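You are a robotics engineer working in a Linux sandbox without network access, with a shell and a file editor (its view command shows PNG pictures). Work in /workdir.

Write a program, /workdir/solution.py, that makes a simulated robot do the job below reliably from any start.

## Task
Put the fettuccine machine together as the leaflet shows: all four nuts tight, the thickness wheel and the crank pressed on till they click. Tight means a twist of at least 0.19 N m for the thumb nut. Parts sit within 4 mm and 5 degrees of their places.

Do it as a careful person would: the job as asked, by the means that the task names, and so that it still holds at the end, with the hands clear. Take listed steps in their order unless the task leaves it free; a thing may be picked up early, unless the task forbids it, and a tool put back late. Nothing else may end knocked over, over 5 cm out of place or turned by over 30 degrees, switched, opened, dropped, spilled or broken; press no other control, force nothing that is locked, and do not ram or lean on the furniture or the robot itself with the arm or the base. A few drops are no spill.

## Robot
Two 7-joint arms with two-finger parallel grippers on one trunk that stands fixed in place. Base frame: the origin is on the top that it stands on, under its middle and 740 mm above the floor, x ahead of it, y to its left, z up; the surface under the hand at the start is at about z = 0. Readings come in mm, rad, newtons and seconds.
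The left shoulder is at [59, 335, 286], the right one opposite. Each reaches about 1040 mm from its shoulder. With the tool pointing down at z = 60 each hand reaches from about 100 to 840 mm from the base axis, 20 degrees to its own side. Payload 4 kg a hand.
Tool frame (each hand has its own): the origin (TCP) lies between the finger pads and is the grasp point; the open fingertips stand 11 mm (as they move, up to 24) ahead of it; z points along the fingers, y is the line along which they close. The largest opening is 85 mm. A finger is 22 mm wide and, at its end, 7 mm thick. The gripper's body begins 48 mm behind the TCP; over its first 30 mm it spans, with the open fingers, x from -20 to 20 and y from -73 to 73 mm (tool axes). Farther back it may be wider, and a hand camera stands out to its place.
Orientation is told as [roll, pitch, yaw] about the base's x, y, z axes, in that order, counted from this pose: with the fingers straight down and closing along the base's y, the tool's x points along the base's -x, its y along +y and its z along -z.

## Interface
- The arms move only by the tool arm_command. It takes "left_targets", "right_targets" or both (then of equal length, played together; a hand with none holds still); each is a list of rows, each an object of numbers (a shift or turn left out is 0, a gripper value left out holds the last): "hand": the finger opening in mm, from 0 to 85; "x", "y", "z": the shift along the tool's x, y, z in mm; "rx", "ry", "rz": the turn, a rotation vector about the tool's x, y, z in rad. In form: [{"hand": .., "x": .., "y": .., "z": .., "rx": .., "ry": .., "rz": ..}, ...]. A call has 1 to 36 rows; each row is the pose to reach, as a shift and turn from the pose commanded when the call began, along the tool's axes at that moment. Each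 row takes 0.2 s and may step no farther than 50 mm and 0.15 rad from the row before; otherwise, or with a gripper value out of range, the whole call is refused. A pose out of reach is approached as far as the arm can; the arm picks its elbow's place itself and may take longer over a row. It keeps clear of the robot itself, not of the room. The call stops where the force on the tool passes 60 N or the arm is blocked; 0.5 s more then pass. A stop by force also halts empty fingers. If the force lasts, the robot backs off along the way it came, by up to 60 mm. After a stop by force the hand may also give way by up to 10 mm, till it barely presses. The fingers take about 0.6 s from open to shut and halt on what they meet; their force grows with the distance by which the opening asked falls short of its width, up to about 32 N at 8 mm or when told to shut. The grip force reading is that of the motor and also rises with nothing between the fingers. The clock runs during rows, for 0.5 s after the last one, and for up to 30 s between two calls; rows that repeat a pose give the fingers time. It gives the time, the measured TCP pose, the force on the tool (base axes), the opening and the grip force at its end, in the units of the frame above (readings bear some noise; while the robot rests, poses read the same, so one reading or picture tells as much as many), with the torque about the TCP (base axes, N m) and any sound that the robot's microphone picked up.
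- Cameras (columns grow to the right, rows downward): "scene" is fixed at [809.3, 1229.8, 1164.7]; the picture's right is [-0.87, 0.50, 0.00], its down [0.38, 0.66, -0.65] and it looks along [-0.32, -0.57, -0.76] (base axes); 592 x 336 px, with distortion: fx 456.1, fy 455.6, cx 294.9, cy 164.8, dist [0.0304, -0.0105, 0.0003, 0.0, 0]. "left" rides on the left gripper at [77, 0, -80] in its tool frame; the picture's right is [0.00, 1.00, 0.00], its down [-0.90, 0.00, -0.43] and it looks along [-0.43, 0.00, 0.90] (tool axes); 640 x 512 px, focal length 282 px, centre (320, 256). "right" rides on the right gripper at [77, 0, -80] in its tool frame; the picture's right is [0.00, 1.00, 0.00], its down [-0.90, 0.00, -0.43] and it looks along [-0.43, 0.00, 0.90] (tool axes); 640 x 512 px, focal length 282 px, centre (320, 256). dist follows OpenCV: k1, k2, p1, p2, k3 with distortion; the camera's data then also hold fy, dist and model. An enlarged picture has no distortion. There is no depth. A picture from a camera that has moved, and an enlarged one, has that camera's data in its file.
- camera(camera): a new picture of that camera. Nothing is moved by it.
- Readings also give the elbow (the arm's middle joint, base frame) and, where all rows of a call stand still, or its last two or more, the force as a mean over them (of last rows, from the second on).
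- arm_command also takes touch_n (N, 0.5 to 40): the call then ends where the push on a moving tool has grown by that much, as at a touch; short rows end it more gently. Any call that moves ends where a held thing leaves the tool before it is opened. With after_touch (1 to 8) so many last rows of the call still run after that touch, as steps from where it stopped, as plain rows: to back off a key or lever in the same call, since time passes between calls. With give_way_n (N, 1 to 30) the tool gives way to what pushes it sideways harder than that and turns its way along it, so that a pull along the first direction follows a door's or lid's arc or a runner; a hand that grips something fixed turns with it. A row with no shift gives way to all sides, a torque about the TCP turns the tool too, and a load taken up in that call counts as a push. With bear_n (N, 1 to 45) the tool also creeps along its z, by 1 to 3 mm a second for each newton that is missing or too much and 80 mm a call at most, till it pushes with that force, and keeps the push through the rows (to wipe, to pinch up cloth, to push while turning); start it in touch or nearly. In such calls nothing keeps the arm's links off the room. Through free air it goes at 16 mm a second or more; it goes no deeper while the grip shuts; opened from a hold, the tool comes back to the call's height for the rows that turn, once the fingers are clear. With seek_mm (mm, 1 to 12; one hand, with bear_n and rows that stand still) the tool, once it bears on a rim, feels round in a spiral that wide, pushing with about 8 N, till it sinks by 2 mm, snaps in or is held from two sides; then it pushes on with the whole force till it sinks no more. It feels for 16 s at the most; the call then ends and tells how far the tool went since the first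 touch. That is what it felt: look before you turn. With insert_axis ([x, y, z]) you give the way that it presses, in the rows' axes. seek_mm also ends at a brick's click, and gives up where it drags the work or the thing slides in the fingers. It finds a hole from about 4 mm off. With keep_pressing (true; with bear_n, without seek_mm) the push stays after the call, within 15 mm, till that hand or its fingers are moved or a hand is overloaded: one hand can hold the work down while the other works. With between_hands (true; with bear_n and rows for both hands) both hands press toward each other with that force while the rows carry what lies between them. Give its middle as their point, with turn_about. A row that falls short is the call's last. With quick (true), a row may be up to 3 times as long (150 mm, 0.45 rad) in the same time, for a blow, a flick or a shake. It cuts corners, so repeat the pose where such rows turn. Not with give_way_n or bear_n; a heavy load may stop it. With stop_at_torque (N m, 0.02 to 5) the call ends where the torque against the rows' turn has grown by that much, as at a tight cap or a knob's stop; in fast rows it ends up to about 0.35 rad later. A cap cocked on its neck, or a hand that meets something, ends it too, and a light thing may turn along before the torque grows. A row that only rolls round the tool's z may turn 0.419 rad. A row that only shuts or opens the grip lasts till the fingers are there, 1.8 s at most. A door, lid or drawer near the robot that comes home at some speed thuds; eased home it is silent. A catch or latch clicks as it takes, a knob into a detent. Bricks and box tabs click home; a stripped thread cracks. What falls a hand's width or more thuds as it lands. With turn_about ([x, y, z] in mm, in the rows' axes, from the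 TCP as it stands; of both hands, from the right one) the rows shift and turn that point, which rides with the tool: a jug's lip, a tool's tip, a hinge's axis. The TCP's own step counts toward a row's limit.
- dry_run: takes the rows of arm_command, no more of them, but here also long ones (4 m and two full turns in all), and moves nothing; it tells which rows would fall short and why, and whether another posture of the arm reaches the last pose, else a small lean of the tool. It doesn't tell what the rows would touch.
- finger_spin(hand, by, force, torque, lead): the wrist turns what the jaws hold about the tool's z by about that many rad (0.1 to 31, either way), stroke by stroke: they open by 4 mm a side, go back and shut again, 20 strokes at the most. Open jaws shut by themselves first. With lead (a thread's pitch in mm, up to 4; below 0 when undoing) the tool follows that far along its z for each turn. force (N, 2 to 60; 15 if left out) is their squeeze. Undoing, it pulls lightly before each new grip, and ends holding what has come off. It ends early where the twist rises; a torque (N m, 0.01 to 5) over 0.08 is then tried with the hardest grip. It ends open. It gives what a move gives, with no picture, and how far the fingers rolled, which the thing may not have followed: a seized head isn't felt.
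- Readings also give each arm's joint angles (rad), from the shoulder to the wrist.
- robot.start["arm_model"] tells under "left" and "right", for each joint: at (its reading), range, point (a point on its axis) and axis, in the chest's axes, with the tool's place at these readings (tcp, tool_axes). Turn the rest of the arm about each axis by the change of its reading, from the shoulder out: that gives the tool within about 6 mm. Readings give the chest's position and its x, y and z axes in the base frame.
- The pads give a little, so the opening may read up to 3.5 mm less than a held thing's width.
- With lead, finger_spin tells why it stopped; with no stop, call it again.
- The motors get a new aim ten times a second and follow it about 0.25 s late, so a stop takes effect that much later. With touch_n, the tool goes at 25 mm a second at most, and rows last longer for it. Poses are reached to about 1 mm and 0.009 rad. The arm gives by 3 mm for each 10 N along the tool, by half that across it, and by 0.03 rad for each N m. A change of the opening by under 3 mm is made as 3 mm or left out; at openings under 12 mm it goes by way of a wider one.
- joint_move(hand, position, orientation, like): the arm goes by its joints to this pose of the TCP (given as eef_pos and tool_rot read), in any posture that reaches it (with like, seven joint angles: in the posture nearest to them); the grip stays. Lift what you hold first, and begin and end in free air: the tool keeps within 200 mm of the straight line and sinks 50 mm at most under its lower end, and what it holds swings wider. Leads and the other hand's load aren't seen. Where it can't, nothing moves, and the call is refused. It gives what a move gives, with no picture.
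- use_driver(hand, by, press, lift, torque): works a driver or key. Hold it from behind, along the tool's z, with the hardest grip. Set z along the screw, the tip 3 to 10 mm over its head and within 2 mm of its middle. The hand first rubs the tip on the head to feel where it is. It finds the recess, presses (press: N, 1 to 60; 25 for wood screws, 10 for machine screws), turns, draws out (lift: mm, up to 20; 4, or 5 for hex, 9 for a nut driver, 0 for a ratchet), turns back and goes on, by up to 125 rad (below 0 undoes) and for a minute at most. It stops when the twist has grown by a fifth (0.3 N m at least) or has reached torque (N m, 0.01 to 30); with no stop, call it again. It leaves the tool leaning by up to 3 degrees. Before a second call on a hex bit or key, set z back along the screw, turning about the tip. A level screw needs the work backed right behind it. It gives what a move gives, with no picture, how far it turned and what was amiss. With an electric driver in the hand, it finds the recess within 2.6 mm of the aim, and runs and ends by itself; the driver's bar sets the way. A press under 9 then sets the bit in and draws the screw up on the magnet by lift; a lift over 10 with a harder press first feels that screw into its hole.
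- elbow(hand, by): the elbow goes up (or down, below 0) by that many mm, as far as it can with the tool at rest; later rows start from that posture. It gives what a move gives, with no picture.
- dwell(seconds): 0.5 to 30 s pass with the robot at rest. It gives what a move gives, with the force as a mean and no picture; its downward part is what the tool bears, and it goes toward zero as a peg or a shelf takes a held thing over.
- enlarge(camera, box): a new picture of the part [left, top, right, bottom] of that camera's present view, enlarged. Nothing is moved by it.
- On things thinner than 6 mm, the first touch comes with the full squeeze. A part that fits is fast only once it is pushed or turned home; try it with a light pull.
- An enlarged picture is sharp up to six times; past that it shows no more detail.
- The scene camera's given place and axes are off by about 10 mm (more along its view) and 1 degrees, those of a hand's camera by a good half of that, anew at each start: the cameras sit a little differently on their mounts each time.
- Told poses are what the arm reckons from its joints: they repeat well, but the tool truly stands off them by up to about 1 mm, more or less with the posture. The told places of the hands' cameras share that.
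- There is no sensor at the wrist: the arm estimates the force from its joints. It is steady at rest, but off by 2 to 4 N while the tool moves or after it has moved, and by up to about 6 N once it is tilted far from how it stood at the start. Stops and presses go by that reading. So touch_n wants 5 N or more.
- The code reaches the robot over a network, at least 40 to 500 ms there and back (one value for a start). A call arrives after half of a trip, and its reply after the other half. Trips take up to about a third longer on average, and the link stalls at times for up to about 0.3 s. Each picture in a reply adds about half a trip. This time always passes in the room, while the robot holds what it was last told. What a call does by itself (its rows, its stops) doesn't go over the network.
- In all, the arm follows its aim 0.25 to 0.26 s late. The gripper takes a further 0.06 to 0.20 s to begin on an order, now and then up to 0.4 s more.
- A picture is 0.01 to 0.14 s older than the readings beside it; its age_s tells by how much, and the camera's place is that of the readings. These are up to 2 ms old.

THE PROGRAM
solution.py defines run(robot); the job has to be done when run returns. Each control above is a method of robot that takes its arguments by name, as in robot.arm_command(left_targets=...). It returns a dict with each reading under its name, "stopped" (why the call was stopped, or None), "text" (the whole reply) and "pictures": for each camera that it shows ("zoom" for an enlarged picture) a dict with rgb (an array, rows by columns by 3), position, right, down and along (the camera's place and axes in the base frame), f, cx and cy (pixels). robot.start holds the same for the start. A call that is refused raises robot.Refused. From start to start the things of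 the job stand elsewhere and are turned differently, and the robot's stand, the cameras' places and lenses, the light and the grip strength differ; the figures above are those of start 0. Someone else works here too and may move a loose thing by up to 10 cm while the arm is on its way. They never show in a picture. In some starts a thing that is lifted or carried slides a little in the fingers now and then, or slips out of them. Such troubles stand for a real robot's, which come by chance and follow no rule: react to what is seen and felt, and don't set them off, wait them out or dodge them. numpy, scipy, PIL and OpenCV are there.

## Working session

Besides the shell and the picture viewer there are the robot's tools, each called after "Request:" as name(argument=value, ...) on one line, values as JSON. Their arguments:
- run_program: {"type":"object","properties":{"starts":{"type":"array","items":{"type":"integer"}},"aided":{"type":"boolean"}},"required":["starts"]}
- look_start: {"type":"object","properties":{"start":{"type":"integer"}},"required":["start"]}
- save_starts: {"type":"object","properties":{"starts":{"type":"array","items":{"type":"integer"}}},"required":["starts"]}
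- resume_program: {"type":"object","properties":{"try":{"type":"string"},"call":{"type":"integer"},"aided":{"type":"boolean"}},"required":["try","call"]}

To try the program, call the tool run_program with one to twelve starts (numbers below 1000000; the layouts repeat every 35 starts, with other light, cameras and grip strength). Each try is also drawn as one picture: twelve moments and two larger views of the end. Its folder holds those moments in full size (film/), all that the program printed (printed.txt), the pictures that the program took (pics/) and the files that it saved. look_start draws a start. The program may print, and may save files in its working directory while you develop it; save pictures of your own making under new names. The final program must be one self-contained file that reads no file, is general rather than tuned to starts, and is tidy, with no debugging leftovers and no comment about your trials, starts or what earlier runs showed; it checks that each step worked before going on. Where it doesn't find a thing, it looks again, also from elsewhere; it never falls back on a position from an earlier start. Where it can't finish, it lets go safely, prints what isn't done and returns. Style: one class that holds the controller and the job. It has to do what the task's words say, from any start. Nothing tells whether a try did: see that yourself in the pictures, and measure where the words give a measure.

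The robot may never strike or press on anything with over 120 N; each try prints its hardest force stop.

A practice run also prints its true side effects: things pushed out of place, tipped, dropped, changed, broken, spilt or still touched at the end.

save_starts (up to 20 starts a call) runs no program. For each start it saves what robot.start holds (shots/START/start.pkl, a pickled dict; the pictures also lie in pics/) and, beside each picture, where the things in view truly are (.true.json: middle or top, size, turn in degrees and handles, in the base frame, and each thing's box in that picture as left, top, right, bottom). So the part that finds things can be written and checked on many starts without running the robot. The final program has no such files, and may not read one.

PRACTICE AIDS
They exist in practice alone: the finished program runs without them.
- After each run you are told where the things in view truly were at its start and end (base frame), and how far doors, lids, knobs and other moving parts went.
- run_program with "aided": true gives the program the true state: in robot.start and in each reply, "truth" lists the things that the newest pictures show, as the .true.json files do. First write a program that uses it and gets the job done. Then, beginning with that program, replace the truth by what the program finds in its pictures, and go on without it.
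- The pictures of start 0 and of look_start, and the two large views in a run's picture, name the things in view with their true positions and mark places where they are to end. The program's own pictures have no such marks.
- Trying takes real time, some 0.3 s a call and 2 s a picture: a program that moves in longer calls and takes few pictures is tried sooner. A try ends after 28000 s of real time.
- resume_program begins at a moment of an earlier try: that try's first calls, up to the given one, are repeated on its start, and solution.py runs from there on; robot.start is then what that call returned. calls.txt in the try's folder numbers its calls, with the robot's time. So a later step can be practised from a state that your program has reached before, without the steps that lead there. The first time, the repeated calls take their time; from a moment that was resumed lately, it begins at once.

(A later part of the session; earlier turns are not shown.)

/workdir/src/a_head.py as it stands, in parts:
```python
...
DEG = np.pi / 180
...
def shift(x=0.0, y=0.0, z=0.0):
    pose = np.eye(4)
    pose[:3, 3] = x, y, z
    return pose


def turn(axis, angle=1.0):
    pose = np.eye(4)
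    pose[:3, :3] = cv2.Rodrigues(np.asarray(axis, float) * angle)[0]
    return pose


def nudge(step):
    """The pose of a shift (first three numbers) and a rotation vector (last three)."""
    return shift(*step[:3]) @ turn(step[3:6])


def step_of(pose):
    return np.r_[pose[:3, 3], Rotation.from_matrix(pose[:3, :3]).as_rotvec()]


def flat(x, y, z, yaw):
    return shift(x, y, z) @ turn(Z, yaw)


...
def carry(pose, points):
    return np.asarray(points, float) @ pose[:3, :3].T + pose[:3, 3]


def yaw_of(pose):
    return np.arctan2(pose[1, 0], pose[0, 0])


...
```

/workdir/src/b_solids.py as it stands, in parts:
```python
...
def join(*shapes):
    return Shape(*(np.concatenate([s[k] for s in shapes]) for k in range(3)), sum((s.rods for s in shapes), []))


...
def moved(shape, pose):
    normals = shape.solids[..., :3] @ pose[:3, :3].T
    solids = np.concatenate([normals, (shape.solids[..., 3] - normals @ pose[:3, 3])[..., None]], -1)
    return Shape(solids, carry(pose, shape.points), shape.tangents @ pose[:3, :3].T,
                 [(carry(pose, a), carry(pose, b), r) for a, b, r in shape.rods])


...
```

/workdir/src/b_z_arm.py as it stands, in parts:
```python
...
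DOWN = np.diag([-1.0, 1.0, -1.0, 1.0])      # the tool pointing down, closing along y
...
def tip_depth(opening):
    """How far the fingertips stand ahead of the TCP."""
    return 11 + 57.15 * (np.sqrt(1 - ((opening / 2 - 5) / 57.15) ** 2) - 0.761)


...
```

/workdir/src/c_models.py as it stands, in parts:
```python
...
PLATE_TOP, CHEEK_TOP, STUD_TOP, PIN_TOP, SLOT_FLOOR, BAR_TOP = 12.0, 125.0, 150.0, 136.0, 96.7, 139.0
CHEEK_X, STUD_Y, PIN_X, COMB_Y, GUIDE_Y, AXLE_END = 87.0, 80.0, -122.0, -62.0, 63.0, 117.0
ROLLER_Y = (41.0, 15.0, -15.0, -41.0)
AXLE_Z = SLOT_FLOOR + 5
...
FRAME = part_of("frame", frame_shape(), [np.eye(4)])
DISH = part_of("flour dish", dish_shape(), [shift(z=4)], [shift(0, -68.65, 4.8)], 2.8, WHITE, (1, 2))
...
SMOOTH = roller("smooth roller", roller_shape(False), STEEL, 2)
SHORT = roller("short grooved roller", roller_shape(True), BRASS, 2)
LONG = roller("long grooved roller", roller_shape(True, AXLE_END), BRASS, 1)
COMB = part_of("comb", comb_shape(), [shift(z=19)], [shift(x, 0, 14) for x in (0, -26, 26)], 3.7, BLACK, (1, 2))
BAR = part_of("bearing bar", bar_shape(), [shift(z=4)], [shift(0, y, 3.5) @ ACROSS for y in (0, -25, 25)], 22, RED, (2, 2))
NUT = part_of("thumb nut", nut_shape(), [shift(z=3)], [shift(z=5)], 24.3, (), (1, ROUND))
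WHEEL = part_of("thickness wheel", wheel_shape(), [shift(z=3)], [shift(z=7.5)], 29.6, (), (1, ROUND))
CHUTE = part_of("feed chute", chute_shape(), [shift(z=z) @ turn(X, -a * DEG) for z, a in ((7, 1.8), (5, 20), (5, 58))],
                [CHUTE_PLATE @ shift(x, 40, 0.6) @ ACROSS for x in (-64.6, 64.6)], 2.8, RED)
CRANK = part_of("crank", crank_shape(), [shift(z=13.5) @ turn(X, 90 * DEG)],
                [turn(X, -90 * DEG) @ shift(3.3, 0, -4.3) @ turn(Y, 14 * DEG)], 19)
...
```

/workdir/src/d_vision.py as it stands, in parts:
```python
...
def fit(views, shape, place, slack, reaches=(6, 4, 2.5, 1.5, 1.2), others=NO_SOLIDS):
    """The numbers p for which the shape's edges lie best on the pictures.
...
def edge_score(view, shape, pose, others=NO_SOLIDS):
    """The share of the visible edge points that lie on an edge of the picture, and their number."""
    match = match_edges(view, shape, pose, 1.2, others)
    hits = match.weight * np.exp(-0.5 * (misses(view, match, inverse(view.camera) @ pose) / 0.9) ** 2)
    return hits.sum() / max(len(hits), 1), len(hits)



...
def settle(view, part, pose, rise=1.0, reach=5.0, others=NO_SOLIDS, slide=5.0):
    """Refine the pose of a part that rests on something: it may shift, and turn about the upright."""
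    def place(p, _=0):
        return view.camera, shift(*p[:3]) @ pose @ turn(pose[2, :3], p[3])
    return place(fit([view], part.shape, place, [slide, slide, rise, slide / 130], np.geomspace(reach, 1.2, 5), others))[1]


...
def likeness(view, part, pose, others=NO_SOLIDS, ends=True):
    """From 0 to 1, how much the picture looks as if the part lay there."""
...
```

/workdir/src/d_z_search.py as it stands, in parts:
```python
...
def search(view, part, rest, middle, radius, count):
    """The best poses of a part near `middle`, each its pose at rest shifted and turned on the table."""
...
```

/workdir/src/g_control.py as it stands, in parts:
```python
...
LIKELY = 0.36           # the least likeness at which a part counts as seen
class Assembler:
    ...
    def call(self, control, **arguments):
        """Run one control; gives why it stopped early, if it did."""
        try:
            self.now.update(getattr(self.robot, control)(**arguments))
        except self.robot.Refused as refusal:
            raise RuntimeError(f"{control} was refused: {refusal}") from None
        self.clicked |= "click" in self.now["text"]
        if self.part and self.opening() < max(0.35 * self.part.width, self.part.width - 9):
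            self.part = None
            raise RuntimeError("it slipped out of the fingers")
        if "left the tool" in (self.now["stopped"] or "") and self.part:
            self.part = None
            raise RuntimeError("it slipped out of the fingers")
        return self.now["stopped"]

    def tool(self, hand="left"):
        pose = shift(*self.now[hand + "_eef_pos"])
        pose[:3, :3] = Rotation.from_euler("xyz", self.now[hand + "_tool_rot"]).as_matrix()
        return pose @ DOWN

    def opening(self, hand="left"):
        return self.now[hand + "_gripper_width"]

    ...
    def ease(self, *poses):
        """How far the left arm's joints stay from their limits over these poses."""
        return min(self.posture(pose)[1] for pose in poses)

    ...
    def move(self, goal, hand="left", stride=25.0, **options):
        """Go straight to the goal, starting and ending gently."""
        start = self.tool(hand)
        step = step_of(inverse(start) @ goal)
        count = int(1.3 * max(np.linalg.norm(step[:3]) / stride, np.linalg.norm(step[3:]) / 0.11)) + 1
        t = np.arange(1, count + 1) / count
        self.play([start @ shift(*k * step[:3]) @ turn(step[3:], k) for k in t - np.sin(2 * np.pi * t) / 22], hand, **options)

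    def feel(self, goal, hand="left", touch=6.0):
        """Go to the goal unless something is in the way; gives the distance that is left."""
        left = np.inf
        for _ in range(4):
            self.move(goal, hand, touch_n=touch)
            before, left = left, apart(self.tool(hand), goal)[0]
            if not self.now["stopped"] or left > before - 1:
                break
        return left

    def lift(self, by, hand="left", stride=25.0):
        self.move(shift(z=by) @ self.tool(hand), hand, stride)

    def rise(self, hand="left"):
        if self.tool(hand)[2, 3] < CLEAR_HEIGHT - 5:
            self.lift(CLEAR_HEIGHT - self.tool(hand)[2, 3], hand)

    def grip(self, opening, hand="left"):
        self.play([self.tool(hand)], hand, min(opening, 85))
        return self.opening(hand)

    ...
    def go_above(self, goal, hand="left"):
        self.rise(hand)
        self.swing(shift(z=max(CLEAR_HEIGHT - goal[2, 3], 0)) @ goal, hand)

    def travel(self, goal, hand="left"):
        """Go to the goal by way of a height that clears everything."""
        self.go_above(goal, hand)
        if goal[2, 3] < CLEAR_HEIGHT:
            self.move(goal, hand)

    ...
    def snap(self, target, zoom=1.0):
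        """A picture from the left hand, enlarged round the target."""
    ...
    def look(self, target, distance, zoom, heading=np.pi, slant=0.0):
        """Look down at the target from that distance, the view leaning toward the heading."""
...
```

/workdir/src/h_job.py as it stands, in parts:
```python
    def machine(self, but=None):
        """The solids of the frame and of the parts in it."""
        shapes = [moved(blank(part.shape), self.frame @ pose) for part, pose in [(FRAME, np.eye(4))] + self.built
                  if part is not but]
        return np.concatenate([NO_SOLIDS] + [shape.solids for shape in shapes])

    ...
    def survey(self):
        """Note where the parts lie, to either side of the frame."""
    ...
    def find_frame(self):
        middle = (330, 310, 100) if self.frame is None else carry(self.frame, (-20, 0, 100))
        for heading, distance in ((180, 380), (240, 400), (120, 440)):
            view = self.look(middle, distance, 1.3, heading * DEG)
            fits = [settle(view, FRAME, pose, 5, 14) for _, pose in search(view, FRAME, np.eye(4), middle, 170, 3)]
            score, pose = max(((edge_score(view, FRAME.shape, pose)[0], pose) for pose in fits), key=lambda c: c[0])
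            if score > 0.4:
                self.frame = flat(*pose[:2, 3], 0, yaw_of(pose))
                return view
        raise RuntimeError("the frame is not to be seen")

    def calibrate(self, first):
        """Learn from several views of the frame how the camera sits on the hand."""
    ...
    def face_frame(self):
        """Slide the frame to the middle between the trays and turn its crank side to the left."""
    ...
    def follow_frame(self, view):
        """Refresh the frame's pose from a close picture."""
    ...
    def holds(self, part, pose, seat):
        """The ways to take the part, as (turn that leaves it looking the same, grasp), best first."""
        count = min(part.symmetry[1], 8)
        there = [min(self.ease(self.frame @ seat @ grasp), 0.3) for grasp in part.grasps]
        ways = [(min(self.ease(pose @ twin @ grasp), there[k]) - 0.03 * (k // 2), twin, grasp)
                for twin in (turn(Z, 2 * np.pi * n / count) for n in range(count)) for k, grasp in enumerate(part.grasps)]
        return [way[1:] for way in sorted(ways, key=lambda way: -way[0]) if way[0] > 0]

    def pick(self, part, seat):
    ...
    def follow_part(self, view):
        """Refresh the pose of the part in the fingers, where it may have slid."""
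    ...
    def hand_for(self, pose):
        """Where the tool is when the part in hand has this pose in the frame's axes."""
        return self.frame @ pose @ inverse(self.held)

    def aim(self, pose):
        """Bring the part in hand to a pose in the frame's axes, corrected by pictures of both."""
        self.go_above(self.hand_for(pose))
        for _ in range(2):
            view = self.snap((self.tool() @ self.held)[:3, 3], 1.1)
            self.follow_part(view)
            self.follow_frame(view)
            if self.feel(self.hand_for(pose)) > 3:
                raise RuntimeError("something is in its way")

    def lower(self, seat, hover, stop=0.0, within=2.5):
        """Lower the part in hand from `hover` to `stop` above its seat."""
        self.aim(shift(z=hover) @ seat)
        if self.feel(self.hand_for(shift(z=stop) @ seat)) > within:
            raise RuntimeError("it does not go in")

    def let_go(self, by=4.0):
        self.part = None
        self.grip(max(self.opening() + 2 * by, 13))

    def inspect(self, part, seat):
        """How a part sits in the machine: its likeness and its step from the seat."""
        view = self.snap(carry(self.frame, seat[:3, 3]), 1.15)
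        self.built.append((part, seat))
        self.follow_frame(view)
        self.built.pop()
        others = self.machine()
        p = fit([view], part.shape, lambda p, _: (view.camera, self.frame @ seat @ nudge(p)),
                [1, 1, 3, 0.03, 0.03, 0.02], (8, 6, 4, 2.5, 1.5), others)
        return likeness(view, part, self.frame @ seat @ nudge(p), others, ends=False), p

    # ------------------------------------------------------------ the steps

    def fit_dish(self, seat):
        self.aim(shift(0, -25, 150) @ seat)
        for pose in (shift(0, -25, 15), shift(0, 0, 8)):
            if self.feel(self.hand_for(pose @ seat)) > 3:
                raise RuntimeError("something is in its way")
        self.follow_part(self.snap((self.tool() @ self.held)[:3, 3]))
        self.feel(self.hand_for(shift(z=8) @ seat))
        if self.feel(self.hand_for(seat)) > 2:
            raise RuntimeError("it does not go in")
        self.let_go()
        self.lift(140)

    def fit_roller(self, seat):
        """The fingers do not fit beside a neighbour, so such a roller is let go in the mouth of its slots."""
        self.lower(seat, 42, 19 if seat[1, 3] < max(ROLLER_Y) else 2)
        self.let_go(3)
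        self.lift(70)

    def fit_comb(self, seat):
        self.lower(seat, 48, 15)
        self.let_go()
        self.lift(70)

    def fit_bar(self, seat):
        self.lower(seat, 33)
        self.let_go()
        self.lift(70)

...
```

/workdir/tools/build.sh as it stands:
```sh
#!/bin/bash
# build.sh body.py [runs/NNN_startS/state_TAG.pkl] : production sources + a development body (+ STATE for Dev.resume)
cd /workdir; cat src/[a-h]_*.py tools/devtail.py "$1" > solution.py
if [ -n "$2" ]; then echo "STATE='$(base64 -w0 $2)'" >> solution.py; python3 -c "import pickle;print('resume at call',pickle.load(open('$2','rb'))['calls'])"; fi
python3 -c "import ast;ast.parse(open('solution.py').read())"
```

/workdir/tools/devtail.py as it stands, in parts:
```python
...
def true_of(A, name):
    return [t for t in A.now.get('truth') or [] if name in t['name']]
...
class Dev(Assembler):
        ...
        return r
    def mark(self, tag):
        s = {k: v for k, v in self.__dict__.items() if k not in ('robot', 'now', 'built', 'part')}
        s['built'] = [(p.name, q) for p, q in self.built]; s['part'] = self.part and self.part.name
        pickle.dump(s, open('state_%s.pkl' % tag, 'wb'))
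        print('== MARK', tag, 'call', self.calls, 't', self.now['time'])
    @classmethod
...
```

View /workdir/tmp/m.png

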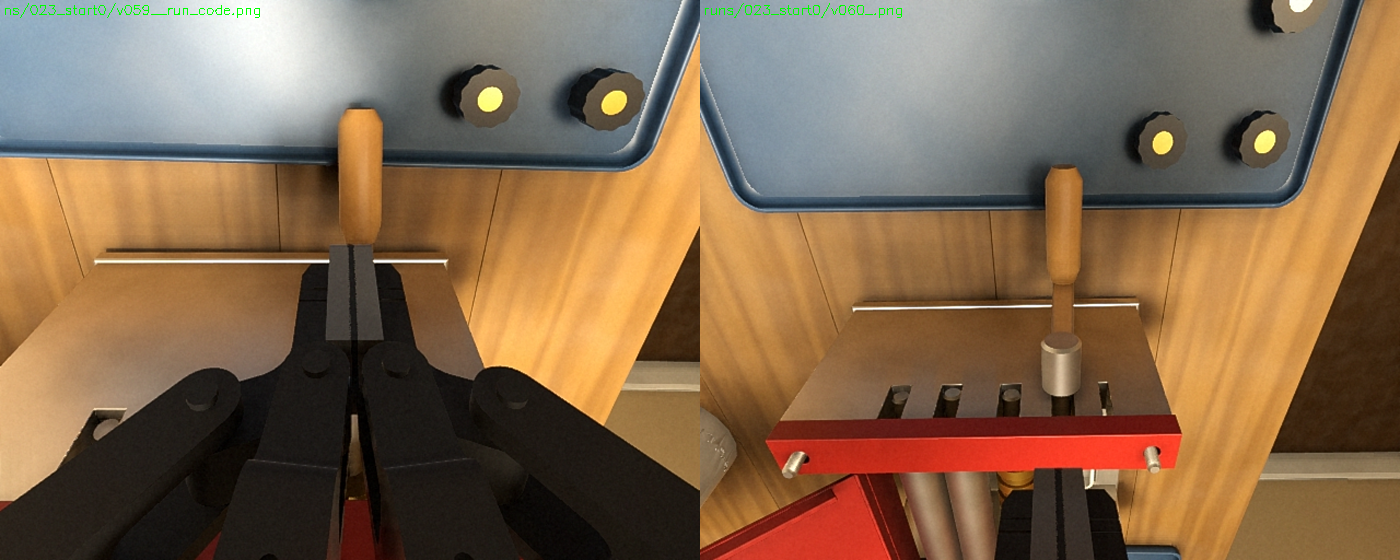

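```bash
cd /workdir
python3 - <<'E'
s=open('src/g_control.py').read()
s=s.replace('''        self.clicked |= "click" in self.now["text"]
        if self.part and self.opening() < max(0.35 * self.part.width, self.part.width - 9):
            self.part = None
            raise RuntimeError("it slipped out of the fingers")
        if "left the tool" in (self.now["stopped"] or "") and self.part:
            self.part = None
            raise RuntimeError("it slipped out of the fingers")
''','''        self.clicked |= any(sound in self.now["text"] for sound in ("snap", "click"))
        if self.part and ("left the tool" in self.now["text"] or self.opening() < 0.35 * self.part.width):
            self.part = None
            raise RuntimeError("it slipped out of the fingers")
''')
s=s.replace('''        left = np.inf
        for _ in range(4):
            self.move(goal, hand, touch_n=touch)
''','''        left = np.inf
        for harder in (0, 3, 3, 3):
            self.move(goal, hand, touch_n=touch + harder)
''')
s=s.replace('''    def travel(self, goal, hand="left"):''','''    def park_right(self):
        self.go_above(flat(330, -320, 380, -90 * DEG) @ DOWN, "right")

    def travel(self, goal, hand="left"):''')
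open('src/g_control.py','w').write(s)

s=open('src/h_job.py').read()
s=s.replace('''        middle = (330, 310, 100) if self.frame is None else carry(self.frame, (-20, 0, 100))
        for heading, distance in ((180, 380), (240, 400), (120, 440)):
            view = self.look(middle, distance, 1.3, heading * DEG)
            fits = [settle(view, FRAME, pose, 5, 14) for _, pose in search(view, FRAME, np.eye(4), middle, 170, 3)]
            score, pose = max(((edge_score(view, FRAME.shape, pose)[0], pose) for pose in fits), key=lambda c: c[0])
''','''        middle = (330, 310, 100) if self.frame is None else carry(self.frame, (-20, 0, 100))
        whole = FRAME._replace(shape=join(FRAME.shape, *(moved(part.shape, pose) for part, pose in self.built)))
        for heading, distance in ((180, 380), (240, 400), (120, 440)):
            view = self.look(middle, distance, 1.3, heading * DEG)
            fits = [settle(view, whole, pose, 5, 14) for _, pose in search(view, whole, np.eye(4), middle, 170, 3)]
            score, pose = max(((edge_score(view, whole.shape, pose)[0], pose) for pose in fits), key=lambda c: c[0])
''')
s=s.replace('''            self.follow_frame(view)
            if self.feel(self.hand_for(pose)) > 3:''','''            score, count = self.follow_frame(view)
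            if score < 0.3 and count > 150:
                self.find_frame()
                raise RuntimeError("the frame has moved")
            if self.feel(self.hand_for(pose)) > 3:''')
a=s.index('    def inspect(self')
s=s[:a]+'''    def inspect(self, part, seat):
        """How a part sits in the machine: its likeness and its step from the seat."""
        view = self.snap(carry(self.frame, seat[:3, 3]), 1.15)
        self.built.append((part, seat))
        self.follow_frame(view)
        self.built.pop()
        others = self.machine()

        def tried(start):
            p = fit([view], part.shape, lambda p, _: (view.camera, self.frame @ seat @ start @ nudge(p)),
                    [1, 1, 2, 0.03, 0.03, 0.02], (6, 4, 2.5, 1.5), others)
            return likeness(view, part, self.frame @ seat @ start @ nudge(p), others, ends=False), step_of(start @ nudge(p))

        starts = [turn(X, a * DEG) for a in range(-96, 97, 6)] if part is CRANK else [shift(z=z) for z in (0, 3, 6, 10)]
        return max(map(tried, starts), key=lambda c: c[0])

    def press(self, direction):
        """Push on in small steps till the part clicks, then take the push back."""
        steps = 0
        while not self.clicked and steps < 24 and -direction @ self.now["left_ft_force"] < 42:
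            self.move(shift(*1.5 * direction) @ self.tool())
            steps += 1
        self.move(shift(*-(1.5 * steps + 8) * direction) @ self.tool())
        return self.clicked

    # ------------------------------------------------------------ setting the parts in

    def set_dish(self, seat):
        """Down in front of the chute's guides, then back over the rim."""
        self.aim(shift(0, -25, 150) @ seat)
        for pose in (shift(0, -25, 15), shift(0, 0, 8)):
            if self.feel(self.hand_for(pose @ seat)) > 3:
                raise RuntimeError("something is in its way")
        self.follow_part(self.snap((self.tool() @ self.held)[:3, 3]))
        self.feel(self.hand_for(shift(z=8) @ seat))
        if self.feel(self.hand_for(seat)) > 2:
            raise RuntimeError("it does not go in")
        self.let_go()
        self.lift(140)

    def set_roller(self, seat):
        """The fingers do not fit beside a neighbour, so such a roller is let go in the mouth of its slots."""
        self.lower(seat, 42, 19 if seat[1, 3] < max(ROLLER_Y) else 2)

    def set_comb(self, seat):
        self.lower(seat, 48, 15)

    def set_bar(self, seat):
        self.lower(seat, 33)

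    def set_nut(self, seat):
        self.lower(seat, 18, 5.5)

    def set_wheel(self, seat):
        self.lower(seat, 17, 1, 4)

    def set_chute(self, seat):
        self.lower(seat, 52, 1, 4)

    def set_crank(self, seat):
        """The socket goes over the axle with the arm level, as it lay; let go, the arm swings down."""
        level = max((seat @ turn(X, a * DEG) for a in (-90, 90)), key=lambda pose: -self.hand_for(pose)[2, 2])
        self.aim(shift(x=24) @ level)
        if self.feel(self.hand_for(shift(x=2) @ level), touch=8) > 4:
            self.move(shift(*25 * self.frame[:3, 0]) @ self.tool())
            raise RuntimeError("it does not go on")
        self.let_go()
        self.move(self.tool() @ shift(z=-60))

    # ------------------------------------------------------------ making them fast

    def tighten_nut(self, seat, step):
        """Run the nut down its stud. Once it is seen to be down, turn it as hard as the fingers can."""
        down = step[2] < 0.8
        grasp = max((self.frame @ shift(z=step[2]) @ seat @ grasp for grasp in NUT.grasps), key=self.ease)
        self.grip(NUT.width + 10)
        self.travel(shift(z=20) @ grasp)
        if self.feel(grasp) > 3:
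            raise RuntimeError("the fingers do not get at it")
        if down:
            self.call("finger_spin", hand="left", by=6.3, force=60, torque=0.8)
        for _ in range(0 if down else 4):
            if self.call("finger_spin", hand="left", by=15, force=15, torque=0.3, lead=1.0):
                break
        self.lift(60)
        return down

    def press_wheel(self, seat, step):
        top = self.frame @ seat @ shift(z=20 + step[2])
        top = max((top @ turn(Z, a) @ DOWN @ shift(z=-tip_depth(0)) for a in (0, np.pi)), key=self.ease)
        self.grip(0)
        self.travel(shift(z=10) @ top)
        self.feel(top)
        done = self.press(-Z)
        self.lift(60)
        return done

    def press_crank(self, seat, step):
        """The side of the shut fingers pushes the hub, while the right hand stands against the gearbox."""
        out = self.frame[:3, 0]
        tips = DOWN @ shift(-11, 0, -tip_depth(0))
        backing = self.frame @ shift(-138, -15, 100) @ turn(Y, -20 * DEG) @ turn(Z, np.pi) @ tips
        pushing = self.frame @ seat @ shift(24 + step[0], 0, -8) @ tips
        for hand, pose, away in (("right", backing, -out), ("left", pushing, out)):
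            self.grip(0, hand)
            self.travel(shift(*12 * away) @ pose, hand)
            self.feel(shift(*-3 * away) @ pose, hand)
        done = self.press(-out)
        self.move(shift(*-20 * out) @ self.tool("right"), "right")
        self.park_right()
        self.lift(70)
        return done

    # ------------------------------------------------------------ the job

    def install(self, part, seat, set_in, fasten=None):
        """Fetch a part, set it in and make it fast, going back as far as needed after a mishap."""
        placed, self.clicked = False, False
        for _ in range(8):
            try:
                if not placed:
                    if not self.part:
                        self.pick(part, seat)
                    set_in(seat)
                score, step = self.inspect(part, seat)
                placed = score > LIKELY and abs(step[2]) < (8 if part is NUT else 3)
                if not placed:
                    raise RuntimeError("it does not sit in its place")
                if not fasten or fasten(seat, step):
                    self.built.append((part, seat @ nudge(step * [1, 1, 0, 0, 0, 1])))
                    return
            except RuntimeError as mishap:
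                print(f"{part.name}: {mishap}")
                self.places[part.name].insert(0, self.tool()[:3, 3])
                self.rise()
        raise RuntimeError(f"the {part.name} could not be fitted")

    def steps(self):
        """The leaflet: each part, its seat in the frame's axes, and how it is set in and made fast."""
        yield DISH, shift(z=PLATE_TOP), self.set_dish
        for part, y in zip((SMOOTH, SMOOTH, SHORT, LONG), ROLLER_Y):
            yield part, shift(0, y, AXLE_Z), self.set_roller
        yield COMB, shift(0, COMB_Y, SLOT_FLOOR - 11.1), self.set_comb
        for x in (-CHEEK_X, CHEEK_X):
            yield BAR, shift(x, 0, CHEEK_TOP), self.set_bar
        for x, y in ((-1, -1), (1, 1), (-1, 1), (1, -1)):
            yield NUT, shift(x * CHEEK_X, y * STUD_Y, BAR_TOP), self.set_nut, self.tighten_nut
        yield WHEEL, shift(PIN_X, 0, CHEEK_TOP + 1), self.set_wheel, self.press_wheel
        yield CHUTE, shift(0, GUIDE_Y, 96), self.set_chute
        yield CRANK, shift(AXLE_END - 16, ROLLER_Y[-1], AXLE_Z), self.set_crank, self.press_crank

    def assemble(self):
        self.park_right()
        self.calibrate(self.find_frame())
        self.survey()
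        self.face_frame()
        for step in self.steps():
            self.install(*step)
        self.rise()
'''
s=s.replace('''            raise RuntimeError("it does not go in")

    def let_go(self, by=4.0):''','''            raise RuntimeError("it does not go in")
        self.let_go()
        self.move(self.tool() @ shift(z=-65))

    def let_go(self, by=3.5):''')
s=s.replace("there = [min(self.ease(self.frame @ seat @ grasp), 0.3) for grasp in part.grasps]","""if part is CRANK:       # it goes on with its arm level, as it lies
            seat = seat @ turn(X, np.sign(pose[2, 1]) * 90 * DEG)
        there = [min(self.ease(self.frame @ seat @ grasp), 0.3) for grasp in part.grasps]""")
open('src/h_job.py','w').write(s)
s=open('tools/devtail.py').read()
s=s.replace('''    def mark(self, tag):''','''    def install(self, part, seat, *a):
        self.mark('%02d' % len(self.built), part.name); super().install(part, seat, *a)
    def tighten_nut(self, seat, step):
        y = lambda: [t['yaw'] for t in true_of(self, 'nut') if np.linalg.norm(carry(self.frame, seat[:3, 3]) - t['centre']) < 25]
        a = y(); c = self.calls; r = super().tighten_nut(seat, step); print('   tighten', r, a, y(), 'calls', self.calls - c); return r
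    def press(self, d):
        p = self.tool()[:3, 3]; c = self.calls; r = super().press(d); print('   press', r, self.calls - c); return r
    def find_frame(self):
        r = super().find_frame(); print('  v%03d found frame' % self.shots, self.frame[:2, 3], '%.1f' % (yaw_of(self.frame) / DEG)); return r
    def mark(self, tag, note=''):''').replace("print('== MARK', tag,","print('== MARK', tag, note,")
open('tools/devtail.py','w').write(s)
E
cat > tmp/full.py <<'E'
def run(robot):
    A=Dev(robot)
    try: A.assemble(); print('ALL DONE')
    except RuntimeError as e: print('FAILED',e)
    print('.'*20+'\n'+'. '*900)
E
tools/build.sh tmp/full.py; python3 -c "import solution"; cp -r src tmp/src_v2
```

```text
(no output)
```

```bash
cd /workdir && ls && wc -l src/*.py tools/*.py
```

```text
pics
runs
shots
solution.py
src
start0
tmp
tools
   73 src/a_head.py
  114 src/b_solids.py
   52 src/b_z_arm.py
  129 src/c_models.py
  146 src/d_vision.py
   83 src/d_z_search.py
  143 src/g_control.py
  349 src/h_job.py
   48 tools/ba.py
   57 tools/devlib.py
   77 tools/devtail.py
   82 tools/dv.py
   29 tools/fit_frame.py
   46 tools/fit_parts.py
   14 tools/montage.py
    9 tools/t1.py
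    9 tools/t_focal.py
   18 tools/t_parts.py
   19 tools/t_search.py
 1497 total
```

```bash
cd /workdir && cat src/g_control.py
```

```text
# ---------------------------------------------------------------- the controller and the job

CLEAR_HEIGHT = 250.0    # with the TCP this high, whatever is carried passes over the machine
LIKELY = 0.36           # the least likeness at which a part counts as seen


class Assembler:
    """The left hand does the work; the right one only backs the machine. A mishap is a RuntimeError."""

    def __init__(self, robot):
        self.robot = robot
        self.now = dict(robot.start)
        self.arms = robot.start["arm_model"]
        self.chest = shift(*self.now["chest position"])
        self.mount = np.eye(4)      # how the hand camera truly sits, against how it is told to sit
        self.frame = None           # the frame's pose
        self.built = []             # the parts set in so far, with their poses in the frame's axes
        self.places = {}            # for each kind of part, the spots where it is worth looking
        self.part = None            # the part in hand ...
        self.held = None            # ... and its pose in the tool's axes
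        self.clicked = False

    # ------------------------------------------------------------ moving

    def call(self, control, **arguments):
        """Run one control; gives why it stopped early, if it did."""
        try:
            self.now.update(getattr(self.robot, control)(**arguments))
        except self.robot.Refused as refusal:
            raise RuntimeError(f"{control} was refused: {refusal}") from None
        self.clicked |= any(sound in self.now["text"] for sound in ("snap", "click"))
        if self.part and ("left the tool" in self.now["text"] or self.opening() < 0.35 * self.part.width):
            self.part = None
            raise RuntimeError("it slipped out of the fingers")
        return self.now["stopped"]

    def tool(self, hand="left"):
        pose = shift(*self.now[hand + "_eef_pos"])
        pose[:3, :3] = Rotation.from_euler("xyz", self.now[hand + "_tool_rot"]).as_matrix()
        return pose @ DOWN

    def opening(self, hand="left"):
        return self.now[hand + "_gripper_width"]

    def posture(self, pose, hand="left"):
        return arm_posture(self.arms[hand], inverse(self.chest) @ pose)

    def ease(self, *poses):
        """How far the left arm's joints stay from their limits over these poses."""
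        return min(self.posture(pose)[1] for pose in poses)

    def play(self, poses, hand="left", opening=None, **options):
        """Lead the tool through the poses, a row each. It may stop early only as the options ask."""
        for first in range(0, len(poses), 36):
            back = inverse(self.tool(hand))
            rows = [dict(zip(("x", "y", "z", "rx", "ry", "rz"), step_of(back @ pose).tolist()))
                    for pose in poses[first:first + 36]]
            if opening is not None:
                rows[0]["hand"] = float(opening)
            stopped = self.call("arm_command", **{hand + "_targets": rows}, **options)
            if stopped and not options:
                raise RuntimeError(stopped)
            if stopped:
                return

    def move(self, goal, hand="left", stride=25.0, **options):
        """Go straight to the goal, starting and ending gently."""
        start = self.tool(hand)
        step = step_of(inverse(start) @ goal)
        count = int(1.3 * max(np.linalg.norm(step[:3]) / stride, np.linalg.norm(step[3:]) / 0.11)) + 1
        t = np.arange(1, count + 1) / count
        self.play([start @ shift(*k * step[:3]) @ turn(step[3:], k) for k in t - np.sin(2 * np.pi * t) / 22], hand, **options)

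    def feel(self, goal, hand="left", touch=6.0):
        """Go to the goal unless something is in the way; gives the distance that is left."""
        left = np.inf
        for harder in (0, 3, 3, 3):
            self.move(goal, hand, touch_n=touch + harder)
            before, left = left, apart(self.tool(hand), goal)[0]
            if not self.now["stopped"] or left > before - 1:
                break
        return left

    def lift(self, by, hand="left", stride=25.0):
        self.move(shift(z=by) @ self.tool(hand), hand, stride)

    def rise(self, hand="left"):
        if self.tool(hand)[2, 3] < CLEAR_HEIGHT - 5:
            self.lift(CLEAR_HEIGHT - self.tool(hand)[2, 3], hand)

    def grip(self, opening, hand="left"):
        self.play([self.tool(hand)], hand, min(opening, 85))
        return self.opening(hand)

    def swing(self, goal, hand="left"):
        """Go to the goal by the joints, into the posture with the elbow up."""
        joints, spare = self.posture(goal, hand)
        if spare < 0:
            raise RuntimeError(f"the {hand} arm cannot reach {goal[:3, 3].round()}")
        angles = Rotation.from_matrix((goal @ DOWN)[:3, :3]).as_euler("xyz")
        if self.call("joint_move", hand=hand, position=goal[:3, 3].tolist(), orientation=angles.tolist(), like=joints.tolist()):
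            raise RuntimeError(self.now["stopped"])

    def go_above(self, goal, hand="left"):
        self.rise(hand)
        self.swing(shift(z=max(CLEAR_HEIGHT - goal[2, 3], 0)) @ goal, hand)

    def park_right(self):
        self.go_above(flat(330, -320, 380, -90 * DEG) @ DOWN, "right")

    def travel(self, goal, hand="left"):
        """Go to the goal by way of a height that clears everything."""
        self.go_above(goal, hand)
        if goal[2, 3] < CLEAR_HEIGHT:
            self.move(goal, hand)

    # ------------------------------------------------------------ seeing

    def snap(self, target, zoom=1.0):
        """A picture from the left hand, enlarged round the target."""
        self.call("dwell", seconds=0.5)
        tool, half = self.tool(), np.array([320, 256]) / zoom
        spot = carry(inverse(tool @ LENS @ self.mount), target)
        middle = np.clip([320, 256] + 282 * spot[:2] / spot[2], half, [640, 512] - half)
        self.call("enlarge", camera="left", box=np.r_[middle - half, middle + half].tolist())
        picture = self.now["pictures"]["zoom"]
        camera = shift(*picture["position"])
        camera[:3, :3] = Rotation.from_matrix(np.transpose([picture[k] for k in ("right", "down", "along")])).as_matrix()
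        cover = [moved(finger_solids(self.opening()), tool).solids]
        return View(cv2.GaussianBlur(picture["rgb"].astype(np.float32), (0, 0), 0.8), picture["f"],
                    np.array([picture["cx"], picture["cy"]]) - 0.5, camera @ self.mount, tool, np.concatenate(cover))

    def look(self, target, distance, zoom, heading=np.pi, slant=0.0):
        """Look down at the target from that distance, the view leaning toward the heading."""
        for farther, share in ((0, 1), (40, 1), (80, 1), (0, 0), (60, 0), (120, 0)):
            eye = flat(*target, heading) @ turn(Y, -slant * share)
            goal = eye @ shift(z=distance + farther) @ turn(Y, 11 * DEG) @ DOWN @ shift(*-LENS[:3, 3])
            if self.ease(goal, shift(z=max(CLEAR_HEIGHT - goal[2, 3], 0)) @ goal) > 0.05:
                break
        self.travel(goal)
        return self.snap(target, zoom)
```

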